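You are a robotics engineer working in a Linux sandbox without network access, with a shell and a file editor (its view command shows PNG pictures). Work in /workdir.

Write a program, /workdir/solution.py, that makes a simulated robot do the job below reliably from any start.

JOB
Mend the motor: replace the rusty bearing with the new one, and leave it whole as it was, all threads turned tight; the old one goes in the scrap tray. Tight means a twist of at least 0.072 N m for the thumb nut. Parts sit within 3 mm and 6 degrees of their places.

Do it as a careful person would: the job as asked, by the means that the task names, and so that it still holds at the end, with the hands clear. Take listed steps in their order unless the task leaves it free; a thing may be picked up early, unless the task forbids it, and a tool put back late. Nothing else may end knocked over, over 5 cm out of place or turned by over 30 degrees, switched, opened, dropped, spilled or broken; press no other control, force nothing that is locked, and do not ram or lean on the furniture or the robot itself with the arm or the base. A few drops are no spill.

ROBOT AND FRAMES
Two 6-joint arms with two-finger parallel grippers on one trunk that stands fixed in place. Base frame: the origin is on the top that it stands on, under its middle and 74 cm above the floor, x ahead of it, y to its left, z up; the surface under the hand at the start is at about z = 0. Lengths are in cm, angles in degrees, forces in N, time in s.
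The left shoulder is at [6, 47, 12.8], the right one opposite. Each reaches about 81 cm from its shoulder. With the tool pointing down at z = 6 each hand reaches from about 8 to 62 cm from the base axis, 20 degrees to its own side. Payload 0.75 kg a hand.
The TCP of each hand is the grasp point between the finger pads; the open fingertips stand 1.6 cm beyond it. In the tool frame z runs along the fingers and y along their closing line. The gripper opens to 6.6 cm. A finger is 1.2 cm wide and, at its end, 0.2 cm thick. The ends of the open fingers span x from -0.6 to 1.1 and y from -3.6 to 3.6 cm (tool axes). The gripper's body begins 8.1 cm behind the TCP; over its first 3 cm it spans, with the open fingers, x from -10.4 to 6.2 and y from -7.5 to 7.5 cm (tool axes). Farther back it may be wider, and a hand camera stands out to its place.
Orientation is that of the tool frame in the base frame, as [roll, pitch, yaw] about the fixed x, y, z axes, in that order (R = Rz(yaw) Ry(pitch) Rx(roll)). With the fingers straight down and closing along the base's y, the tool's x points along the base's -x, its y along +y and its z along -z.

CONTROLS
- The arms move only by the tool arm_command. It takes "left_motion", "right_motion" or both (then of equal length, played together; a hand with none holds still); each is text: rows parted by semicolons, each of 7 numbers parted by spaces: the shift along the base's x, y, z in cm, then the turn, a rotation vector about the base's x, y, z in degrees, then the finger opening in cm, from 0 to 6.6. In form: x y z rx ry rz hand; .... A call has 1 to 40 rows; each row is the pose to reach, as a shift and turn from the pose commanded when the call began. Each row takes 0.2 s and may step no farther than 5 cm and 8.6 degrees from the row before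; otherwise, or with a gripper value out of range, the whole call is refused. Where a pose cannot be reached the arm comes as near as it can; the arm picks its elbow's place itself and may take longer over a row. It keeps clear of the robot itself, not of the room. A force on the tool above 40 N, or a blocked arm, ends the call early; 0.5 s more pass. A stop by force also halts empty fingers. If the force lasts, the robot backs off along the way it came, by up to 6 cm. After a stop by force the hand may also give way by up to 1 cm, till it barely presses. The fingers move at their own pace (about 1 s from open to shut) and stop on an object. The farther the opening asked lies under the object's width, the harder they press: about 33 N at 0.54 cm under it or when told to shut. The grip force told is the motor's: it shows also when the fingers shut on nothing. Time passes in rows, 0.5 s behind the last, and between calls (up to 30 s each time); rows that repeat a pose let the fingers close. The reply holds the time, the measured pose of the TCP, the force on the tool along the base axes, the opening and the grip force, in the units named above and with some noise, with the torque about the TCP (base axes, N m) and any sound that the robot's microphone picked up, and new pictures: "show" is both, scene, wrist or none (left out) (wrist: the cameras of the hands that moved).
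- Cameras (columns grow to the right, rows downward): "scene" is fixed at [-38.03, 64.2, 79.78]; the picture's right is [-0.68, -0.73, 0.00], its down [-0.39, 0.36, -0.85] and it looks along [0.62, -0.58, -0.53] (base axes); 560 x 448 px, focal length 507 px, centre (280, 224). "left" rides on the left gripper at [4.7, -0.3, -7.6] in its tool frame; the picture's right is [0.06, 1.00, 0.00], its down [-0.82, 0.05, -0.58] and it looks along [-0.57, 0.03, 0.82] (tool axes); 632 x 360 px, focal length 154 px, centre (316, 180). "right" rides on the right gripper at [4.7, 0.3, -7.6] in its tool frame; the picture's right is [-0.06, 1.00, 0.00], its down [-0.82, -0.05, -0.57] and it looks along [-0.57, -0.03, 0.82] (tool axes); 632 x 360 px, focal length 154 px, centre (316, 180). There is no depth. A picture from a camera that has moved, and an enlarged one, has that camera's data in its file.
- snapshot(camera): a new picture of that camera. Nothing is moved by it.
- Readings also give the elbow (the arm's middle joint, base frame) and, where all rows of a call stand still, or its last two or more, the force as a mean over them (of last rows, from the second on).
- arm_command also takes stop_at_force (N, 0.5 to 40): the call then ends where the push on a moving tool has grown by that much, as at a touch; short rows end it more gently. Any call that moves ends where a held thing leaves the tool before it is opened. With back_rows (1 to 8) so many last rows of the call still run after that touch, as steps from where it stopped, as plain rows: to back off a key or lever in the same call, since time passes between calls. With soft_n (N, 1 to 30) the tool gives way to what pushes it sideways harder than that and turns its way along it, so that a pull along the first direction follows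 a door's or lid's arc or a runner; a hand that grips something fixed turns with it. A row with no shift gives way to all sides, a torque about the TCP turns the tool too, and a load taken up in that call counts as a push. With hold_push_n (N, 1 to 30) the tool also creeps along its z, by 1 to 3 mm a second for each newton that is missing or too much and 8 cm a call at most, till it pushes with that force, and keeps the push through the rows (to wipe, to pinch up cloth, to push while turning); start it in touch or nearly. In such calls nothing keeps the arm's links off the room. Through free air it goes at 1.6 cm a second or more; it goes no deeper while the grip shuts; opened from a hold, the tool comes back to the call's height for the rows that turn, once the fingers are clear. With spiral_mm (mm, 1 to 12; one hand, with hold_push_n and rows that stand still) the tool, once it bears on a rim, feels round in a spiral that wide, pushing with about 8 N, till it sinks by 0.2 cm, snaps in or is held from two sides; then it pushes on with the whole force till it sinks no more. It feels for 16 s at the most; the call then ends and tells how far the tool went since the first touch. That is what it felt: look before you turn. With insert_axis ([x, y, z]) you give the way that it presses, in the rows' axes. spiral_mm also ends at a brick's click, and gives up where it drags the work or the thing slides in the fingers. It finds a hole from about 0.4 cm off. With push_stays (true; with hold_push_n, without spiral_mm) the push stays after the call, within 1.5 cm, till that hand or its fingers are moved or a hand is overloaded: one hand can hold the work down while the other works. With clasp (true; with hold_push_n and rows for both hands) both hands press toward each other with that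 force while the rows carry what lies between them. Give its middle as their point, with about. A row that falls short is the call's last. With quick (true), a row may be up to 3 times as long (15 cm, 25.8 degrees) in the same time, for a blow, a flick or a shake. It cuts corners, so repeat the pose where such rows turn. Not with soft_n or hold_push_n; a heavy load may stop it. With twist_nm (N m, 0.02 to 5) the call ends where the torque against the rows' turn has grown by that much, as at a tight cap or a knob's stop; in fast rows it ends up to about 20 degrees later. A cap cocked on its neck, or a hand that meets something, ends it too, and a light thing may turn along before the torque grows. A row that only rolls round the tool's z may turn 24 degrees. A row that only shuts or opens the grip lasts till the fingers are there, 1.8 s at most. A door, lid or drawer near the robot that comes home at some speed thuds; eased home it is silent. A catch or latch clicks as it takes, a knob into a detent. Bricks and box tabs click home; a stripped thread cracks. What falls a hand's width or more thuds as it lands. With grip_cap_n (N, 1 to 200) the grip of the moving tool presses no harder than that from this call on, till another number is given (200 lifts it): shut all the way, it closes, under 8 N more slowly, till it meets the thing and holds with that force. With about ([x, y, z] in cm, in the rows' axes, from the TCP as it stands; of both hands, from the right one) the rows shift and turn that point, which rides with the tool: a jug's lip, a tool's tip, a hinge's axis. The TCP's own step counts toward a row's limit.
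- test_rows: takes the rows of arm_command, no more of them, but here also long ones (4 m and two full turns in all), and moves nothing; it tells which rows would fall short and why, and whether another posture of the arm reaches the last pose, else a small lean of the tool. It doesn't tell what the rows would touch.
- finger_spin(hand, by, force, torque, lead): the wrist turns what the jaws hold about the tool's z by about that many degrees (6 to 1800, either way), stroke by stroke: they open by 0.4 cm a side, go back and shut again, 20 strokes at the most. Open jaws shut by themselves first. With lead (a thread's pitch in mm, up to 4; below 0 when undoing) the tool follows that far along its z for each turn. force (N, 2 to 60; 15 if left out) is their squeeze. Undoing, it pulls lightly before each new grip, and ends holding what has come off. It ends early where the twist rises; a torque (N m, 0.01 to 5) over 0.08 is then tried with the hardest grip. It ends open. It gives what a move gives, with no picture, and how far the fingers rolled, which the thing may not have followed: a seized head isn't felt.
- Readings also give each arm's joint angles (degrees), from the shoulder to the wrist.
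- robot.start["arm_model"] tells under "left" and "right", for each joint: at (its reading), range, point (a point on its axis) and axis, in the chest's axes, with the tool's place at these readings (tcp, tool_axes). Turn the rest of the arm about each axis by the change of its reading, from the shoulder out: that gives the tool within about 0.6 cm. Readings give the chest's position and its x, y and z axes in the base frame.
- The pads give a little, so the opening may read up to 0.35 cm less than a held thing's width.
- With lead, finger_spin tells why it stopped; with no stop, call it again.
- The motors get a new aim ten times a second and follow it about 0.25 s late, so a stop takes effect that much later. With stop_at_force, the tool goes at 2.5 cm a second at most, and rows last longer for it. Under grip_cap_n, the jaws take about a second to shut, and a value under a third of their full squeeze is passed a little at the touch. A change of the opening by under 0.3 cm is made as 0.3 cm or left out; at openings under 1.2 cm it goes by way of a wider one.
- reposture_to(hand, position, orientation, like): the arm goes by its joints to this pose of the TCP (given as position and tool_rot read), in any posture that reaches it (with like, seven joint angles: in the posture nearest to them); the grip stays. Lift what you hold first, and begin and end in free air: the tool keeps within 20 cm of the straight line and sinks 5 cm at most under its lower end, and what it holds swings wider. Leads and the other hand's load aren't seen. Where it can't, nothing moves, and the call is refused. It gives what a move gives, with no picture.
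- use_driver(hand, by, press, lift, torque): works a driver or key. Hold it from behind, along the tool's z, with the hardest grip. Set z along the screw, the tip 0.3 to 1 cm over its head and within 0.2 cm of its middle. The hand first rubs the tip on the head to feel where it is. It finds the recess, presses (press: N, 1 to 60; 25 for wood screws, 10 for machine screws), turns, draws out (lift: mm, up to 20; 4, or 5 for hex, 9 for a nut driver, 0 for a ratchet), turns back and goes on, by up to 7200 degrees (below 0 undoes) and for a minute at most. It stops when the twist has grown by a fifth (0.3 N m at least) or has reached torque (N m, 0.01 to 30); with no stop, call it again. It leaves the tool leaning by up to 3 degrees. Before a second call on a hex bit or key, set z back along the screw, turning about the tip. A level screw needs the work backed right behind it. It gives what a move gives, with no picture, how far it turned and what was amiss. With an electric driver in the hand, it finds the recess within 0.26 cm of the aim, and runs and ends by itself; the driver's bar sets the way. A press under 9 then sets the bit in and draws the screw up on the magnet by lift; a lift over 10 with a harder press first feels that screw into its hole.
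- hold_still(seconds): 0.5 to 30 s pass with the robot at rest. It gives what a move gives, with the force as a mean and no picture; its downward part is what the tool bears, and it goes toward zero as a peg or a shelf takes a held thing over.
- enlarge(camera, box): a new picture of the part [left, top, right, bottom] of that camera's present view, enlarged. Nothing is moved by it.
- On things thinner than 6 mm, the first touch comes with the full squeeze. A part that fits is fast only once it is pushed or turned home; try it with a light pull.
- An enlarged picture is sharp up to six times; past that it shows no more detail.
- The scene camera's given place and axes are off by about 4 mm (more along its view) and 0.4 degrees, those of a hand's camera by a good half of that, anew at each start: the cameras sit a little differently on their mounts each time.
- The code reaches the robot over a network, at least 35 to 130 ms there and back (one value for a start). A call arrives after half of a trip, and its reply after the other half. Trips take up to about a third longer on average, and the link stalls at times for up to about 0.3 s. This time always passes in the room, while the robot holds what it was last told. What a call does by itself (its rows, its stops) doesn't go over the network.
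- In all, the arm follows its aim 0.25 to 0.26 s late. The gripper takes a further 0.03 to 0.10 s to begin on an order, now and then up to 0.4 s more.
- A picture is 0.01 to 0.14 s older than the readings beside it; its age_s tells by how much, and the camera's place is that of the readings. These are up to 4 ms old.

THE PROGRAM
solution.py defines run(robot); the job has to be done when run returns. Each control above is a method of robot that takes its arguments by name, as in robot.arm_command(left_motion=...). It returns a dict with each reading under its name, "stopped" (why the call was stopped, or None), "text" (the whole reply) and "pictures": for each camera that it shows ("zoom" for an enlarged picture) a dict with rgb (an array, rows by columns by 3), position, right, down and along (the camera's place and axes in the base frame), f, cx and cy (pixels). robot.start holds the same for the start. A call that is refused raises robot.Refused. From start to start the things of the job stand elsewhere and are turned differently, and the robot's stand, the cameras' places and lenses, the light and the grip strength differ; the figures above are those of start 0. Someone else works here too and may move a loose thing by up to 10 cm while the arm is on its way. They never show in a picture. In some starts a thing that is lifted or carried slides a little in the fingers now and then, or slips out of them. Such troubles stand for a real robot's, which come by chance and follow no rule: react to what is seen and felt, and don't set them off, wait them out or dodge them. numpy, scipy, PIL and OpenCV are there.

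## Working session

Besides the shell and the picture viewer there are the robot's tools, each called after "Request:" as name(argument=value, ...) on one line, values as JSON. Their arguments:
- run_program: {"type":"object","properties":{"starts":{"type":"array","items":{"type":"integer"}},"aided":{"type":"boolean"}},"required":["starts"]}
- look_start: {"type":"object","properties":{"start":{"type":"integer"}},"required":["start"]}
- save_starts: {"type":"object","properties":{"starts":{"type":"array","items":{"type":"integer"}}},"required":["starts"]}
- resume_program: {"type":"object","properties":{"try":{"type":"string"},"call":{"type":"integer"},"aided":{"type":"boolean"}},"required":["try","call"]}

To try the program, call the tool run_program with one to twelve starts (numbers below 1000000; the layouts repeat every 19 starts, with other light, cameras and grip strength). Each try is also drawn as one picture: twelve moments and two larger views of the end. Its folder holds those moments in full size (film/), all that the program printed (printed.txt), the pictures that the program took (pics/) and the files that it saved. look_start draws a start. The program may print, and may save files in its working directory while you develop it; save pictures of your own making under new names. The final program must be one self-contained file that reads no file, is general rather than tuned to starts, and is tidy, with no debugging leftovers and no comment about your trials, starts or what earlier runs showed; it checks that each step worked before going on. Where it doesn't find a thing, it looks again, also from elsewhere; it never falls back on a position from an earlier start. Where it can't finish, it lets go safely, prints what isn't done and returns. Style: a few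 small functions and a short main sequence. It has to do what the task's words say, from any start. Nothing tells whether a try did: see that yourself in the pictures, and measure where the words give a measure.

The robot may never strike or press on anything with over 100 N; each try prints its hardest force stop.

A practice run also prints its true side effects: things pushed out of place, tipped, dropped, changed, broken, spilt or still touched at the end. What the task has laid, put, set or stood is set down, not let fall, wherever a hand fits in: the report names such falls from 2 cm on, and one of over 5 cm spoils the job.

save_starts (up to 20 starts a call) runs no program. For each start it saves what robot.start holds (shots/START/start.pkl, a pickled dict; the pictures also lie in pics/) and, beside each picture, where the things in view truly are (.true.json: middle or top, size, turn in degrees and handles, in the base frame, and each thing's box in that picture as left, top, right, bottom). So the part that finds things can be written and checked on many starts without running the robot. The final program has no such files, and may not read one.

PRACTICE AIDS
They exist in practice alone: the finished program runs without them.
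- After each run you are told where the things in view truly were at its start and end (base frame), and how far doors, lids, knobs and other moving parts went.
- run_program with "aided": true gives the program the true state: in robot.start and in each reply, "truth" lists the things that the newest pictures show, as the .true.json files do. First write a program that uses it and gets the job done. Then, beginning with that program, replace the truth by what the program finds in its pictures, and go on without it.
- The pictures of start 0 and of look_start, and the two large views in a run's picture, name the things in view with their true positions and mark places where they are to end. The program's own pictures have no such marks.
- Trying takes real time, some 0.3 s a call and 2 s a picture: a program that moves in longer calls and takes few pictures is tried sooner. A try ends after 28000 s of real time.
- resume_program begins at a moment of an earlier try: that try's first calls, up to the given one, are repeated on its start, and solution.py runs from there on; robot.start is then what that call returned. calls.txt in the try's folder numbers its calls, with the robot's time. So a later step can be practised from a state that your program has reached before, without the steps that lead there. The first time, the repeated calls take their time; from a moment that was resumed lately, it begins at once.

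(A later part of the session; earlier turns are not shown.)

```bash
cd /workdir && cat src/4* src/5*
```

```text
# ---------------------------------------------------------------- the arms

UPPER_ARM, FOREARM, HAND = np.array([5.955, 0, 30]), 30, 19.97
STIFFNESS = np.array([43, 265, 227, 10.4, 37, 10.4])    # of the joints, in N m per radian
REACH, UTMOST = 57.5, 59.3                              # how far the wrist goes from the shoulder: with ease, at most
WIDE = 6.6
PAD, TIP_CORNER = np.array([.33, 0, 1.05]), np.array([.89, 0, 1.64])
HAND_BODY = np.array([*product((-2.4, 2.4), np.linspace(-7.5, 7.5, 7), [-8.1]),    # rail
                      *product((4, 6.2), (-1, 1), [-7.3]),                         # camera
                      *product((-5, -7.7, -10.4), (-2.2, 2.2), [-10]),             # housing
                      *product((-3.3, 3.3), (-3.3, 3.3), (-15, -20))])             # wrist


class Arm:
    """One arm. Its joints are soft and have play, so it is commanded in joint steps that allow for both."""

    def __init__(self, robot, side):
        self.robot, self.side, start = robot, side, robot.start
        self.shoulder = np.round(np.add(start['chest position'], start['arm_model'][side]['point'][1]), 1)
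        self.inward = -np.sign(self.shoulder[1])
        self.lens = start['pictures'][side]
        self.offsets = np.zeros(6)    # the true joint angles less their readings
        self.opening, self.load = WIDE, None
        self.read(start)
        self.given_mount = self.mount = self.forward(self.q).inverse() @ camera_pose(self.lens)
        self.resync()

    # ---- kinematics

    def forward(self, q):
        upper = rotation(q[0] * Z) @ rotation(q[1] * Y)
        fore = upper @ rotation((q[2] - 90) * Y)
        hand = fore @ Rotation.from_euler('XYX', q[3:], degrees=True).as_matrix()
        return Pose(self.shoulder + upper @ UPPER_ARM + FOREARM * fore[:, 0] + HAND * hand[:, 0], hand @ rotation(90 * Y))

    def inverse(self, pose):
        wrist, upper = pose(-HAND * Z) - self.shoulder, norm(UPPER_ARM)
        bend = np.arccos(np.clip((wrist @ wrist - upper ** 2 - FOREARM ** 2) / (2 * upper * FOREARM), -1, 1))
        rise = np.arctan2(norm(wrist[:2]), wrist[2]) - np.arctan2(FOREARM * np.sin(bend), upper + FOREARM * np.cos(bend))
        crook = np.arctan2(UPPER_ARM[0], UPPER_ARM[2])
        q = heading(wrist), np.degrees(rise - crook), np.degrees(bend + crook)
        hand = (rotation(q[0] * Z) @ rotation((q[1] + q[2] - 90) * Y)).T @ pose.R @ rotation(-90 * Y)
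        return np.r_[q, Rotation.from_matrix(hand).as_euler('XYX', degrees=True)]

    def jacobian(self):
        """How the TCP shifts, in cm, for a degree of each joint."""
        return np.array([self.forward(self.q + d).p - self.forward(self.q).p for d in 1e-3 * np.eye(6)]).T / 1e-3

    @property
    def pose(self):
        return self.forward(self.q + self.offsets)

    def radius(self, point):
        return norm((point - self.shoulder)[:2])

    def bearing(self, point):
        return heading(point - self.shoulder)

    def polar(self, radius, bearing, z):
        return self.shoulder * (1, 1, 0) + rotation(bearing * Z) @ (radius, 0, z)

    def comfortable(self, pose, reach=REACH):
        """Whether the pose is in reach with the upper arm not leaning out sideways, where the wall is."""
        q = np.radians(self.inverse(pose))
        return norm(pose(-HAND * Z) - self.shoulder) <= reach and self.inward * UPPER_ARM[2] * np.sin(q[0]) * np.sin(q[1]) > -5

    def eased(self, pose, reach):
        """The pose, leaned by as little as makes it comfortable."""
        across = unit(np.cross(Z, pose.p - self.shoulder))
        for lean in sorted(range(-50, 51), key=abs):
            if self.comfortable(pose.moved(turn=lean * across), reach):
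                return pose.moved(turn=lean * across)
        raise Trouble('a place is out of reach')

    # ---- commands

    def read(self, reply):
        self.reply, self.width = reply, reply[self.side + '_width']
        self.q = np.delete(reply[self.side + '_joint angles'], 2) * (self.inward, 1, 1, self.inward, 1, self.inward)
        self.q += np.linalg.pinv(self.jacobian()) @ (reply[self.side + '_position'] - self.forward(self.q).p)

    def resync(self):
        """Makes the commanded pose a known one: the present reading."""
        self.read(self.robot.hold_still(seconds=.5))
        self.command, self.slack = self.q, np.array([0, 1, 1, 0, 0, 0])
        position, orientation, like = (list(self.reply[self.side + key]) for key in ('_position', '_tool_rot', '_joint angles'))
        try:
            self.read(self.robot.reposture_to(hand=self.side, position=position, orientation=orientation, like=like))
        except self.robot.Refused:
            pass

    def lead(self, q, slack):
        """How far the command stands from joints at q that have taken up their play (slack: -1 to 1 for each)."""
        radius = self.radius(self.forward(q).p)
        sag = np.array([0, .35 + .014 * radius, .35, 0, 0, 0])
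        return slack * np.array([.1, .13 + .014 * radius, .17, .08, .1, .15]) - sag

    def send(self, commands, may_stop=False, **options):
        """Plays joint commands as rows; gives the reply."""
        for first in range(0, len(commands), 40):
            chunk, origin = commands[first:first + 40], self.forward(self.command)
            rows = [(*(pose.p - origin.p), *rotvec(pose.R @ origin.R.T), self.opening) for pose in map(self.forward, chunk)]
            motion = ';'.join(' '.join(f'{value:.3f}' for value in row) for row in rows)
            reply = self.robot.arm_command(**{self.side + '_motion': motion}, **options)
            self.command = chunk[-1]
            self.read(reply)
            if reply['stopped'] or 'hold_push_n' in options:
                self.resync()
            if reply['stopped']:
                if may_stop:
                    break
                raise Trouble(reply['stopped'])
        return reply

    def steps(self, a, b, shift=3, turn=5):
        """Joint angles from a (left out) to b, no more than shift and turn apart at the tool."""
        start, end = self.forward(a), self.forward(b)
        count = int(max(norm(end.p - start.p) / shift, norm(rotvec(end.R @ start.R.T)) / turn, abs(b[5] - a[5]) / 24) + .999)
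        return list(np.linspace(a, b, max(count, 1) + 1)[1:])

    def follow(self, path):
        """Takes the joints along a path of readings."""
        q, commands = self.q, [self.command]
        for target in path:
            slack = np.clip(self.slack + (target - q) / .03, -1, 1)
            command = commands[-1] + target - q + self.lead(target, slack) - self.lead(q, self.slack)
            commands += self.steps(commands[-1], command, 4.5, 8)
            q, self.slack = target, slack
        self.send(commands[1:])

    def line(self, target, step=3, reach=UTMOST):
        """Moves the tool to the target: straight on short ways, round the shoulder on long ones."""
        start = self.pose
        ends = np.array([(self.radius(pose.p), self.bearing(pose.p), pose.p[2]) for pose in (start, target)])
        attitudes = [rotation(-bearing * Z) @ pose.R for pose, (_, bearing, _) in zip((start, target), ends)]
        turn, path = rotvec(attitudes[1] @ attitudes[0].T), []
        count = int(max(norm(target.p - start.p) / step, norm(rotvec(target.R @ start.R.T)) / 5)) + 1
        for share in np.linspace(0, 1, count + 1)[1:]:
            place = ends[0] + share * (ends[1] - ends[0])
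            pose = Pose(self.polar(*place), rotation(place[1] * Z) @ rotation(share * turn) @ attitudes[0])
            path.append(self.inverse(self.eased(pose, reach)) - self.offsets)
        self.follow(path)

    def go(self, target, within=.06):
        """Moves to a near pose and settles on it by the joints that have least friction."""
        if norm(target.p - self.pose.p) > .6 or norm(rotvec(target.R @ self.pose.R.T)) > 1.5:
            self.line(target, step=1.5)
        for _ in range(9):
            error, touching = target.p - self.pose.p, self.reply[self.side + '_contact_force'][2] > 12
            if norm(error) > 2 or touching and error[2] < -.6:
                raise Trouble('the hand met something')
            if touching and error[2] < .2:
                target, error[2] = target.moved((.2 - error[2]) * Z), .2
            joints = [0, 4] if abs(error[2]) < within + .08 else [0, 4, 2]
            if len(joints) == 2 and norm(error[:2]) < within:
                return
            J = self.jacobian()[:len(joints), joints]
            turns = J.T @ np.linalg.solve(J @ J.T + .002 * np.eye(len(joints)), error[:len(joints)])
            turns[norm(J, axis=0) * abs(turns) < within / 2] = 0
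            self.follow([self.q + .85 * turns @ np.eye(6)[joints]])

    def travel(self, target, level):
        """Goes up until the TCP is at level, across, and down to the target."""
        start = self.pose
        if norm((target.p - start.p)[:2]) > 3 or norm(rotvec(target.R @ start.R.T)) > 25:
            ends = [Pose([*pose.p[:2], max(level, pose.p[2])], pose.R) for pose in (start, target)]
            way = [ends[0]]
            if abs(self.bearing(start.p) - self.bearing(target.p)) > 15:
                radius = min(self.radius(start.p), self.radius(target.p), 33 + HAND * norm(target.R[:2, 2]))
                way += [Pose(self.polar(radius, self.bearing(end.p), end.p[2]), end.R) for end in ends]
            for pose in [*way, ends[1]]:
                if norm(pose.p - self.pose.p) > 1.5 or norm(rotvec(pose.R @ self.pose.R.T)) > 25:
                    self.line(pose, reach=REACH)
        self.line(target, reach=REACH)

    def strain(self, target, force):
        """Commands the target and, on top, what bends the joints' springs by that upward force."""
        q, bend = self.inverse(target) - self.offsets, np.degrees(np.degrees(self.jacobian()[2]) / 100 * force / STIFFNESS)
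        self.slack = np.sign(bend) * (0, 1, 1, 0, 1, 0)
        return self.send(self.steps(self.command, q + bend + self.lead(q, self.slack), .5, 1.5), may_stop=force < 0)

    def relax(self):
        """Takes all strain off the joints, where they stand."""
        self.slack = np.zeros(6)
        self.send(self.steps(self.command, self.q + self.lead(self.q, self.slack), 1, 2))

    def roll(self, angle, pace=24, **options):
        """Turns the last joint alone to that reading, by pace degrees a row."""
        self.send(self.steps(self.command, np.r_[self.command[:5], angle], turn=pace), **options)

    def fingers(self, opening):
        self.opening = opening
        self.send([self.command])

    def push_down(self, force, seek=False):
        """Lowers the tool until it pushes with the force; with seek it feels for a hole on the way."""
        options = dict(spiral_mm=4) if seek else {}
        self.send([self.command] * (3 if seek else 12), may_stop=True, hold_push_n=force, insert_axis=[0, 0, -1], **options)

    # ---- the hand's camera

    def view(self, points=None):
        """A new picture, enlarged about the points if any are given."""
        if points is None:
            picture = self.robot.snapshot(camera=self.side)['pictures'][self.side]
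        else:
            local, size = (self.pose @ self.mount).inverse()(points), np.array(self.lens['rgb'].shape[1::-1])
            pixels = (self.lens['cx'], self.lens['cy']) + self.lens['f'] * local[:, :2] / np.maximum(local[:, 2:], 1)
            low, high = np.clip(pixels.min(0), 0, size), np.clip(pixels.max(0), 0, size)
            half = size * max(1 / 6, *((high - low) / size)) / 2
            middle = np.clip((low + high) / 2, half, size - half)
            box = [int(round(value)) for value in (*(middle - half), *(middle + half))]
            picture = self.robot.enlarge(camera=self.side, box=box)['pictures']['zoom']
        self.q = self.inverse(camera_pose(picture) @ self.given_mount.inverse())
        return View(picture, self.pose @ self.mount, [self.pose(finger_hull(self.width, side)) for side in (-1, 1)])

    def view_of(self, shape, pose, margin):
        return self.view(pose(np.vstack([circle(shape.radius + margin, z, 12) for z in (0, shape.height)])))

    def calibrate_mount(self):
        """Finds where the camera sits on the hand from the look of the fingertips; tells whether it did."""
        tips = fingertips(self.width)
        view = self.view(self.pose(np.vstack(tips.lines) * (1, 1.25, 1)))
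        view = View(dict(rgb=view.rgb, f=view.f, cx=view.centre[0] + .5, cy=view.centre[1] + .5), self.given_mount)
        pose, _ = max((search(view, tips, view.deeper(Pose(), depth), .9) for depth in np.arange(-.8, .81, .1)), key=merit)
        pose, share = refine(view, tips, pose, (.3, .3, .3, .2, .2, .2))
        if share > .7:
            self.mount = pose.inverse() @ self.given_mount
        return share > .7


# ---------------------------------------------------------------- the bench

LEVEL = 22.5    # the height of the TCP at which empty fingers pass over the whole motor
TRUNK = 4.5     # the radius of the robot's trunk
MOTOR_KEYS = np.vstack([circle(10, 0, 4), circle(6.7, COWL_SEAT + GRILLE, 4)])


def fit_motor(view, guess):
    """The pose of the closed motor in a picture whose camera may be some degrees off, and how well it fits."""
    height, best = COWL_SEAT + GRILLE, (guess, 0)
    for tilt, depth in product([np.zeros(3), *circle(6, 0, 6)], (0, -1, 1, -2, 2, -3, 3)):
        tilted = Pose(guess(height * Z), guess.R).moved(turn=tilt) @ Pose(-GRILLE * Z)
        top = search(view, COWL, view.deeper(tilted, depth), 6.5)[0](GRILLE * Z)
        plate, _ = search(view, PLATE, Pose(top - height * Z, guess.R), 3, turns=range(-12, 13, 3))
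        up = unit(top - plate.p)
        rough = Pose(top - height * up, plate.R).moved(turn=np.degrees(np.cross(Z, up)))
        best = max(best, refine(view, MOTOR, rough, (2, 2, 2, 5, 5, 5)), key=merit)
        if best[1] > .8:
            break
    return best


def solve_calibration(arms, sights, guess):
    """Sets the arms' joint offsets to agree with the sights (arm, readings, motor in the camera's frame).

    Gives the motor's pose and each sight's remaining error.
    """
    def motor(x):
        return guess.moved((*x[:2], 0), x[2] * Z)

    def errors(x):
        offsets = dict(zip(arms, x[3:].reshape(-1, 6)))
        return np.array([unit((arm.forward(q + offsets[arm]) @ arm.mount).inverse()(motor(x)(MOTOR_KEYS))) - unit(seen(MOTOR_KEYS))
                         for arm, q, seen in sights]).reshape(len(sights), -1) / .002

    spread = np.r_[3, 3, 6, np.tile([1, 1, 1.5, 2.5, 2.5, 2.5], len(arms))]
    x = least_squares(lambda x: np.r_[x / spread, errors(x).ravel()], np.zeros(len(spread)), loss='soft_l1').x
    for arm, offsets in zip(arms, x[3:].reshape(-1, 6)):
        arm.offsets = offsets
    return motor(x), np.sqrt(np.mean(errors(x) ** 2, axis=1))


class Bench:
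    """The two arms, the motor's place, and a map of how high things may stand on the table."""

    CELL = .5
    CELLS = np.stack(np.meshgrid(np.arange(-30, 75, CELL), np.arange(-65, 65, CELL), [0], indexing='ij'), -1)[:, :, 0]

    def __init__(self, robot):
        self.robot, self.arms = robot, [Arm(robot, side) for side in ('left', 'right')]
        self.motor, self.views, self.heights, self.things = None, [], None, {}

    def add(self, *things):
        self.things.update({thing.name: thing for thing in things})

    def rest(self, arm):
        home = Pose(arm.polar(30, 10 * arm.inward, 31), pointing_down(10 * arm.inward))
        if norm(home.p - arm.pose.p) > 5:
            arm.travel(home, LEVEL + 6)

    def use(self, arm):
        for other in self.arms:
            if other is not arm:
                self.rest(other)
        return arm

    def scene_view(self):
        picture = self.robot.snapshot(camera='scene')['pictures']['scene']
        return View(picture, camera_pose(picture))

    def overview(self, arm, bearing, radius=33):
        """Looks down from high up, in a direction from the shoulder that counts towards the middle of the table."""
        bearing *= arm.inward
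        self.use(arm).travel(Pose(arm.polar(radius, bearing, 31), pointing_down(bearing)), 31)
        return arm.view()

    def survey(self):
        """Looks over the whole table and maps where it is bare."""
        self.views = [self.overview(arm, bearing) for arm in self.arms for bearing in (100, 55, 10)] + [self.scene_view()]
        self.heights = np.full(self.CELLS.shape[:2], 30.)
        for view in self.views:
            bare = cv2.erode(view.colours['table'] * view.free, np.ones((3, 3)))
            for z in range(0, 30, 2):
                seen = sample(bare, view.project(self.CELLS + z * Z)) > .99
                self.heights[seen] = np.minimum(self.heights[seen], z)

    def distances(self, point):
        return norm((self.CELLS - point)[..., :2], axis=2)

    def footprint(self, shape, pose):
        cells, local = self.distances(pose.p) < shape.radius + 2, pose.inverse()
        cells[cells] = shape.hides(local(self.CELLS[cells] - 2 * Z), local(pose.p + 1000 * Z))
        return cells

    def relief(self, *without):
        """The map with the motor opened and the known things drawn in at their last places, but for some."""
        around = self.distances(self.motor.p)
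        heights = np.where(around < 12.5, np.minimum(self.heights, COWL_SEAT), self.heights)
        for thing in without:
            if not thing.on_motor():
                heights[(self.distances(thing.pose.p) < thing.shape.radius + 2) & (around > 10)] = 0
        others = [(thing.shape, thing.pose) for thing in self.things.values()
                  if thing not in without and not thing.on_motor()]
        for shape, pose in [(PLATE, self.motor), (TERMINAL_BOX, self.motor), *others]:
            heights = np.maximum(heights, shape.height * self.footprint(shape, pose))
        return np.select([around < 1.5, around < 6.4, self.distances(0) < TRUNK], [SHAFT_TOP, 13.5, 30], heights)

    def feeler(self, heights, opening):
        """A function that tells how far the points of a hand in some pose stay from all that stands on the map."""
        field = distance_transform_edt(np.arange(.5, 32) > heights[..., None], sampling=(self.CELL, self.CELL, 1))
        hand = np.vstack([HAND_BODY, finger_hull(opening, -1), finger_hull(opening, 1)])
        corner, size = self.CELLS[0, 0] + Z / 2, (self.CELL, self.CELL, 1)
        return lambda tool: map_coordinates(field, ((tool(hand) - corner) / size).T, order=1, mode='nearest')

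    def nearest(self, *poses):
        """The arm that best reaches all the poses."""
        return min(self.arms, key=lambda arm: max(arm.radius(pose.p) for pose in poses))

    def parking_cells(self, arm, leeway=0):
        """Where the arm can set things down and, with no leeway, still get them if they are moved."""
        radii = self.distances(arm.shoulder)
        return (radii > 25 - leeway) & (radii < 47 + leeway) & (self.CELLS[..., 1] > -44)

    def roomiest(self):
        """Of the arms that reach the motor about equally well, the one with more room to park its parts."""
        least = min(arm.radius(self.motor.p) for arm in self.arms)
        room = self.CELL * distance_transform_edt(self.heights == 0) > 8
        return max((arm for arm in self.arms if arm.radius(self.motor.p) < least + 4),
                   key=lambda arm: (room & self.parking_cells(arm)).sum())

    def candidates(self, shape, turns=(0,), avoid=()):
        """Poses on the table that look like the shape in the overviews, the likeliest first."""
        found = [search(view, shape, Pose((20, 0, 0)), 55, turns, avoid) for view in self.views]
        poses = []
        for pose, _ in sorted(found, key=lambda one: -sum(s for other, s in found if norm(other.p - one[0].p) < 4) - one[1]):
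            if all(norm(pose.p - other.p) > 4 for other in poses):
                poses.append(pose)
        return poses

    def calibrate(self):
        """Finds the motor and, from how it looks to the hands, the errors of their cameras and joints."""
        for arm in self.arms:
            self.rest(arm)
        for arm in self.arms:
            if not any(self.overview(arm, bearing) and arm.calibrate_mount() for bearing in (25, 50, 75)):
                raise Trouble('the fingertips were not seen')
        self.views = [self.overview(arm, bearing) for arm in self.arms for bearing in (55, 10)] + [self.scene_view()]
        for guess in self.candidates(MOTOR, turns=range(-45, 45, 10)):
            self.motor, sights = guess, []
            if all(self.sight_motor(arm, sights) for arm in self.arms):
                return
        raise Trouble('the motor was not found')

    def sight_motor(self, arm, sights):
        """Adds sights of the motor from several postures; tells whether enough of them fit together."""
        radius, bearing, wanted = arm.radius(self.motor.p), arm.bearing(self.motor.p), len(sights) + 4
        for back, swing, z, yaw, lean in ((12, 0, 32, 0, 0), (9, -12, 31, 45, 0), (9, 12, 31, -45, 0), (4, 0, 25, 0, 15),
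                                          (14, -8, 30, 20, 0), (14, 8, 30, -20, 0), (7, 0, 29, 0, 10)):
            place = arm.polar(min(radius - back, 52 - back + lean / 3), bearing + swing, z)
            self.use(arm).line(Pose(place, pointing_down(bearing + swing + yaw, lean)), reach=REACH)
            view = arm.view(self.motor(np.vstack([circle(15, 0, 12), circle(9.5, 19, 12)])))
            seen, share = fit_motor(view, self.motor)
            if share > .72:
                sights.append((arm, arm.q, view.camera.inverse() @ seen))
                self.motor, errors = solve_calibration(self.arms, sights, self.motor)
                if len(sights) > 2 and errors.max() > 3:
                    del sights[errors.argmax()]
                    self.motor, _ = solve_calibration(self.arms, sights, self.motor)
            if len(sights) == wanted:
                break
        return len(sights) >= wanted - 1
```

```bash
cd /workdir && cat src/6*
```

```text
# ---------------------------------------------------------------- finding and holding things

class Thing:
    """Something on the bench, and the pose in which it was seen last."""

    def __init__(self, name, shape, pose):
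        self.name, self.shape, self.pose = name, shape, pose

    def on_motor(self):
        return self.pose.p[2] > 5

    def turns(self, step, most=180):
        """The turns about its axis that make it look different."""
        count = min(self.shape.symmetry // 2, most) // step
        return step * np.arange(-count, count + 1)


class Part(Thing):
    """A part of the motor.

    width: where the fingers take it; tips: how high above its foot they then end; gates: heights of its foot at which
    it is centred on its way down; pressing: for a push fit, the opening with which the fingertips press it home.
    """
    pad, reach = PAD, REACH

    def __init__(self, name, shape, seat, arm, width, tips, gates, pressing=None):
        super().__init__(name, shape, seat)
        self.seat, self.arm, self.width, self.tips, self.gates, self.pressing = seat, arm, width, tips, gates, pressing
        self.opening, self.seats_seen, self.blocked = width + 1.3, {}, []
        self.grip = self.plan_grip()    # the tool's pose in the part's frame

    def plan_grip(self, least_lean=0):
        """The most upright grip with which the arm can lift the part off its seat."""
        for lean in range(least_lean, 40):
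            R = pointing_down(self.arm.bearing(self.seat.p), lean)
            tool = Pose(self.seat.p - (*(R @ self.pad)[:2], (R @ TIP_CORNER)[2] - self.tips), R)
            if self.arm.comfortable(tool.moved(self.lift() * Z), self.reach):
                return self.seat.inverse() @ tool
        raise Trouble(f'the {self.name} is out of reach')

    def lift(self):
        return self.gates[0] + .7 - self.seat.p[2]

    def target(self):
        """Its seat, as its arm saw it."""
        return self.seats_seen.get(self.arm, self.seat)

    def level(self):
        """The height of the TCP at which it passes over the motor."""
        return max(LEVEL, SHAFT_TOP + 2 + self.grip.p[2])

    def lying(self):
        return self.pose.tilt() > 45

    def tool(self, rise=0):
        """The pose of the tool that grips it where it is."""
        return ((self.pose if self.lying() else self.pose.upright()) @ self.grip).moved(rise * Z)

    def hover(self):
        return self.tool(self.shape.height - self.tips + 2)

    def mislaid(self):
        """The poses in which it may be if it did not come to rest as it should: on the motor, too high or askew."""
        tilts = [np.zeros(3), *circle(5, 0, 6), *circle(11, 0, 8)]
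        return [self.pose.moved(rise * Z, tilt) for rise in (0, .7, 1.4, 2.1) for tilt in tilts] if self.on_motor() else []


class Nut(Part):
    """It is held on the axis of the last joint, with the fingers as upright as the arm can have them."""
    pad, reach = PAD * Z, UTMOST
    HEAD = Pose(1.2 * Z)
    unwound = 0

    def lift(self):
        return .5

    def mislaid(self):
        """It may also lie on its side."""
        middle = self.pose(self.HEAD.p) + (.825 - 1.2) * Z * (not self.lying())
        toppled = [Pose(middle, rotation(turn * Z) @ rotation(90 * Y)) @ self.HEAD.inverse() for turn in range(0, 360, 15)]
        return super().mislaid() + toppled


def fit(view, shape, starts, span, turns):
    """The pose near one of the starts that fits the picture best, and how well: 0 to 1."""
    best = starts[0], 0
    for pose, _ in sorted((search(view, shape, start, span, turns) for start in starts), key=merit)[:-16:-1]:
        spin = 2 if shape.symmetry else 5 if pose.tilt() > 45 else .01
        pose, share = refine(view, shape, pose, (.5, .5, .5, 1.5, 1.5, spin), reaches=(12, 8, 6, 4, 3, 2, 2))
        if share > best[1] + .03 and view.painted(shape.paint, pose)[0] > .4:
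            best = pose, share
        if best[1] > .78:
            break
    return best


def look(arm, thing, span, turns=(0,), others=()):
    """Looks for the thing within span of its last pose, or else of the others; tells whether it was seen."""
    view = arm.view_of(thing.shape, thing.pose, span + .5)
    pose, share = fit(view, thing.shape, [view.deeper(thing.pose, depth) for depth in (0, -.3, .3, -.7, .7)], span, turns)
    if others and share < .75:
        other, other_share = fit(view, thing.shape, others, span, turns)
        if other_share > share + .05:
            pose, share = other, other_share
    seen = share > (.6 if span > 1 else .5)
    if seen:
        thing.pose = pose
    return seen


def guesses(bench, arm, thing):
    """Where the thing may be: at its last place, near that, or anywhere on the table."""
    last = thing.pose
    taken = [other.pose.p for other in bench.things.values() if other is not thing and other.shape.rounds == thing.shape.rounds]
    yield last
    bearing, radius = arm.bearing(last.p), np.clip(arm.radius(last.p) - 6, 22, 44)
    arm.travel(Pose(arm.polar(radius, bearing, LEVEL), pointing_down(bearing)), LEVEL)
    view = arm.view()
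    for _ in range(2):
        pose, _ = search(view, thing.shape, last.upright(0), 15, thing.turns(8), taken)
        taken.append(pose.p)
        yield pose
    bench.survey()
    yield from bench.candidates(thing.shape, thing.turns(8), taken)[:3]


def best_grip(bench, part, options, *without):
    """Of the options (pose of the part, grip, drawback), the pose and grip that are in reach and leave most room."""
    arm, feel, best = part.arm, bench.feeler(bench.relief(part, *without), part.opening), None
    for pose, grip, drawback in options:
        tool = pose @ grip
        roll = abs(arm.inverse(tool)[5])
        failures = sum(norm(rotvec(tool.R @ R.T)) < 25 for R in part.blocked)
        cost = 20 * np.sum(np.maximum(2 - feel(tool), 0) ** 2) + drawback + max(roll, 45) / 5 + 300 * failures
        if roll < 165 and arm.comfortable(tool) and feel(tool.moved(3 * Z)).min() > .5 and (not best or cost < best[0]):
            best = cost, pose, grip
    return best and best[1:]


def turned(part, pose, grips):
    """Options for best_grip: the turns of the pose that leave the part's look the same, with each grip."""
    turns = [turn for turn in range(-180, 180, 15) if turn % (part.shape.symmetry or 1) == 0]
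    return [(pose.moved(turn=turn * Z), grip, abs(turn) / 10 + 10 * k) for k, grip in enumerate(grips) for turn in turns]


def choose_grip(bench, part):
    """Plans the grip for the part as it lies; tells whether there is one."""
    if part.lying():
        yaw, head = heading(part.pose.R[:, 2]), part.pose(Nut.HEAD.p)
        pose = Pose(head, rotation(yaw * Z) @ rotation(90 * Y)) @ Nut.HEAD.inverse()
        tools = [Pose(head - R @ (.38, 0, 1.3), R) for R in (pointing_down(yaw, lean) for lean in (-35, -30, -25))]
        choice = best_grip(bench, part, [(pose, pose.inverse() @ tool, k) for k, tool in enumerate(tools)])
    elif part.on_motor():
        choice = part.pose, part.plan_grip()
    else:
        choice = best_grip(bench, part, turned(part, part.pose.upright(), [part.plan_grip(k) for k in (0, 10, 20, 30)]))
    part.pose, part.grip = choice or (part.pose, part.grip)
    return bool(choice)


def find(bench, part):
    """Brings the open fingers over the part and sees exactly where it is."""
    arm = bench.use(part.arm)
    for part.pose in guesses(bench, arm, part):
        for _ in range(3):
            if not choose_grip(bench, part):
                break
            planned, arm.opening = part.pose, part.opening
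            arm.travel(part.hover(), LEVEL)
            if not look(arm, part, 2, part.turns(4), part.mislaid()):
                break
            if norm(part.pose.p - planned.p) < 1.2 and norm(rotvec(part.pose.R @ planned.R.T)) < 12:
                return
    raise Trouble(f'the {part.name} was not found')


def close_in(part):
    """Lowers the open fingers round the part, for a close look."""
    part.arm.line(part.tool(.35), step=1.5)
    if not look(part.arm, part, .5):
        raise Trouble(f'the {part.name} is not between the fingers')


def grasp(part, tool):
    arm = part.arm
    arm.go(tool, within=.08)
    arm.fingers(0)
    if not -.36 < arm.width - part.width < .06:
        raise Trouble(f'the fingers did not get the {part.name}')
    arm.load = part


def see_in_hand(part):
    """Updates the grip from a look at the held part, which may have slid or swung between the fingers."""
    arm = part.arm
    part.pose = arm.pose @ part.grip.inverse()
    slid = [(arm.pose @ Pose(PAD, rotation(swing * Y)) @ Pose(-PAD) @ part.grip.inverse()).moved(-slide * Z)
            for swing in (0, -2, 2, -4, 4, -7, 7, -11, 11, -16, 16) for slide in np.arange(-.3, 1.5, .2)]
    if arm.width < part.width - .5 or not any(look(arm, part, span, part.turns(3, 6), slid) for span in (.4, 1)):
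        raise Trouble(f'the {part.name} is not in the hand')
    part.grip = part.pose.inverse() @ arm.pose


def pull_off(part):
    """Draws a push fit off its seat."""
    arm, start = part.arm, part.arm.pose
    for rise in np.arange(.5, 6, .5):
        arm.strain(start.moved(rise * Z), 8)
        if arm.pose.p[2] > start.p[2] + 2:
            return
    raise Trouble(f'the {part.name} does not come off')


def pick_up(bench, part):
    """Picks the part up, from the motor or from the table."""
    arm = part.arm
    try:
        find(bench, part)
        close_in(part)
        if part.on_motor():
            part.seats_seen.setdefault(arm, part.pose)
        grasp(part, part.tool())
    except Trouble:
        part.blocked.append(arm.pose.R)
        raise
    start, rest, part.blocked = arm.pose, part.pose.p[2], []
    if part.on_motor() and part.pressing:
        pull_off(part)
    arm.line(start.moved(max(part.gates[0] + .7 - rest if part.on_motor() else 0, 1.8) * Z), step=1)
    see_in_hand(part)
    if part.pose.p[2] < rest + .35:
        let_go(part)
        raise Trouble(f'the {part.name} did not come up')


def take(bench, part):
    """Ends with the part in the hand, held from above; a nut that lay on its side is stood up first."""
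    for _ in range(3):
        if part.arm.load is part:
            see_in_hand(part)
        else:
            pick_up(bench, part)
        if part.grip.R[2, 2] < -.7:
            return
        stand_up(bench, part)
    raise Trouble(f'the {part.name} does not stand')


def let_go(part):
    """Opens the fingers from a part that has come to rest; tells whether it is still seen there."""
    arm = part.arm
    arm.relax()
    part.pose = arm.pose @ part.grip.inverse()
    arm.fingers(part.opening)
    arm.load = None
    return look(arm, part, .6)


def back_off(arm, rise=5):
    arm.line(arm.pose.moved(rise * Z))


def set_down(part, place):
    """Carries the held part to a place on the table or in the tray and lets go of it there."""
    arm = part.arm
    arm.travel((place @ part.grip).moved(4 * Z), part.level())
    see_in_hand(part)
    arm.go((place @ part.grip).moved(.8 * Z), within=.25)
    arm.push_down(3)
    if abs((arm.pose @ part.grip.inverse()).p[2] - place.p[2]) > .9:
        raise Trouble(f'the {part.name} did not come down on its place')
    let_go(part)
    back_off(arm)


def parking_place(bench, part, tilt=0):
    """A bare place for the held part, near the motor and with room for the hand."""
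    arm, heights = part.arm, bench.relief(part)
    feel, room = bench.feeler(heights, part.opening), bench.CELL * distance_transform_edt(heights == 0) - part.shape.radius
    worth = 10 * np.minimum(room, 3.5 + part.shape.height / 2) - bench.distances(bench.motor.p)
    held = rotation(-tilt * Y) @ rotation(-heading(part.grip.R[:, 1]) * Z + 90 * Z)
    for leeway, gap, turn in [(0, 2, 0), *product([5], (2, 1), (0, 40, -40, 80, -80))]:
        usable = (room > gap) & bench.parking_cells(arm, leeway)
        for place in bench.CELLS[usable][np.argsort(-worth[usable])][::3]:
            pose = Pose(place, rotation((arm.bearing(place) + turn) * Z) @ held)
            if feel(pose @ part.grip).min() > gap + 1 and arm.comfortable(pose @ part.grip):
                return pose
    raise Trouble(f'there is no room for the {part.name}')


def stand_up(bench, nut):
    """Stands a nut that is held from the side on the table, leaning so little that it rights itself."""
    lean = np.degrees(np.arccos(-nut.grip.R[2, 2]))
    set_down(nut, parking_place(bench, nut, tilt=46 - lean))
    nut.pose = nut.pose.upright(0)
```

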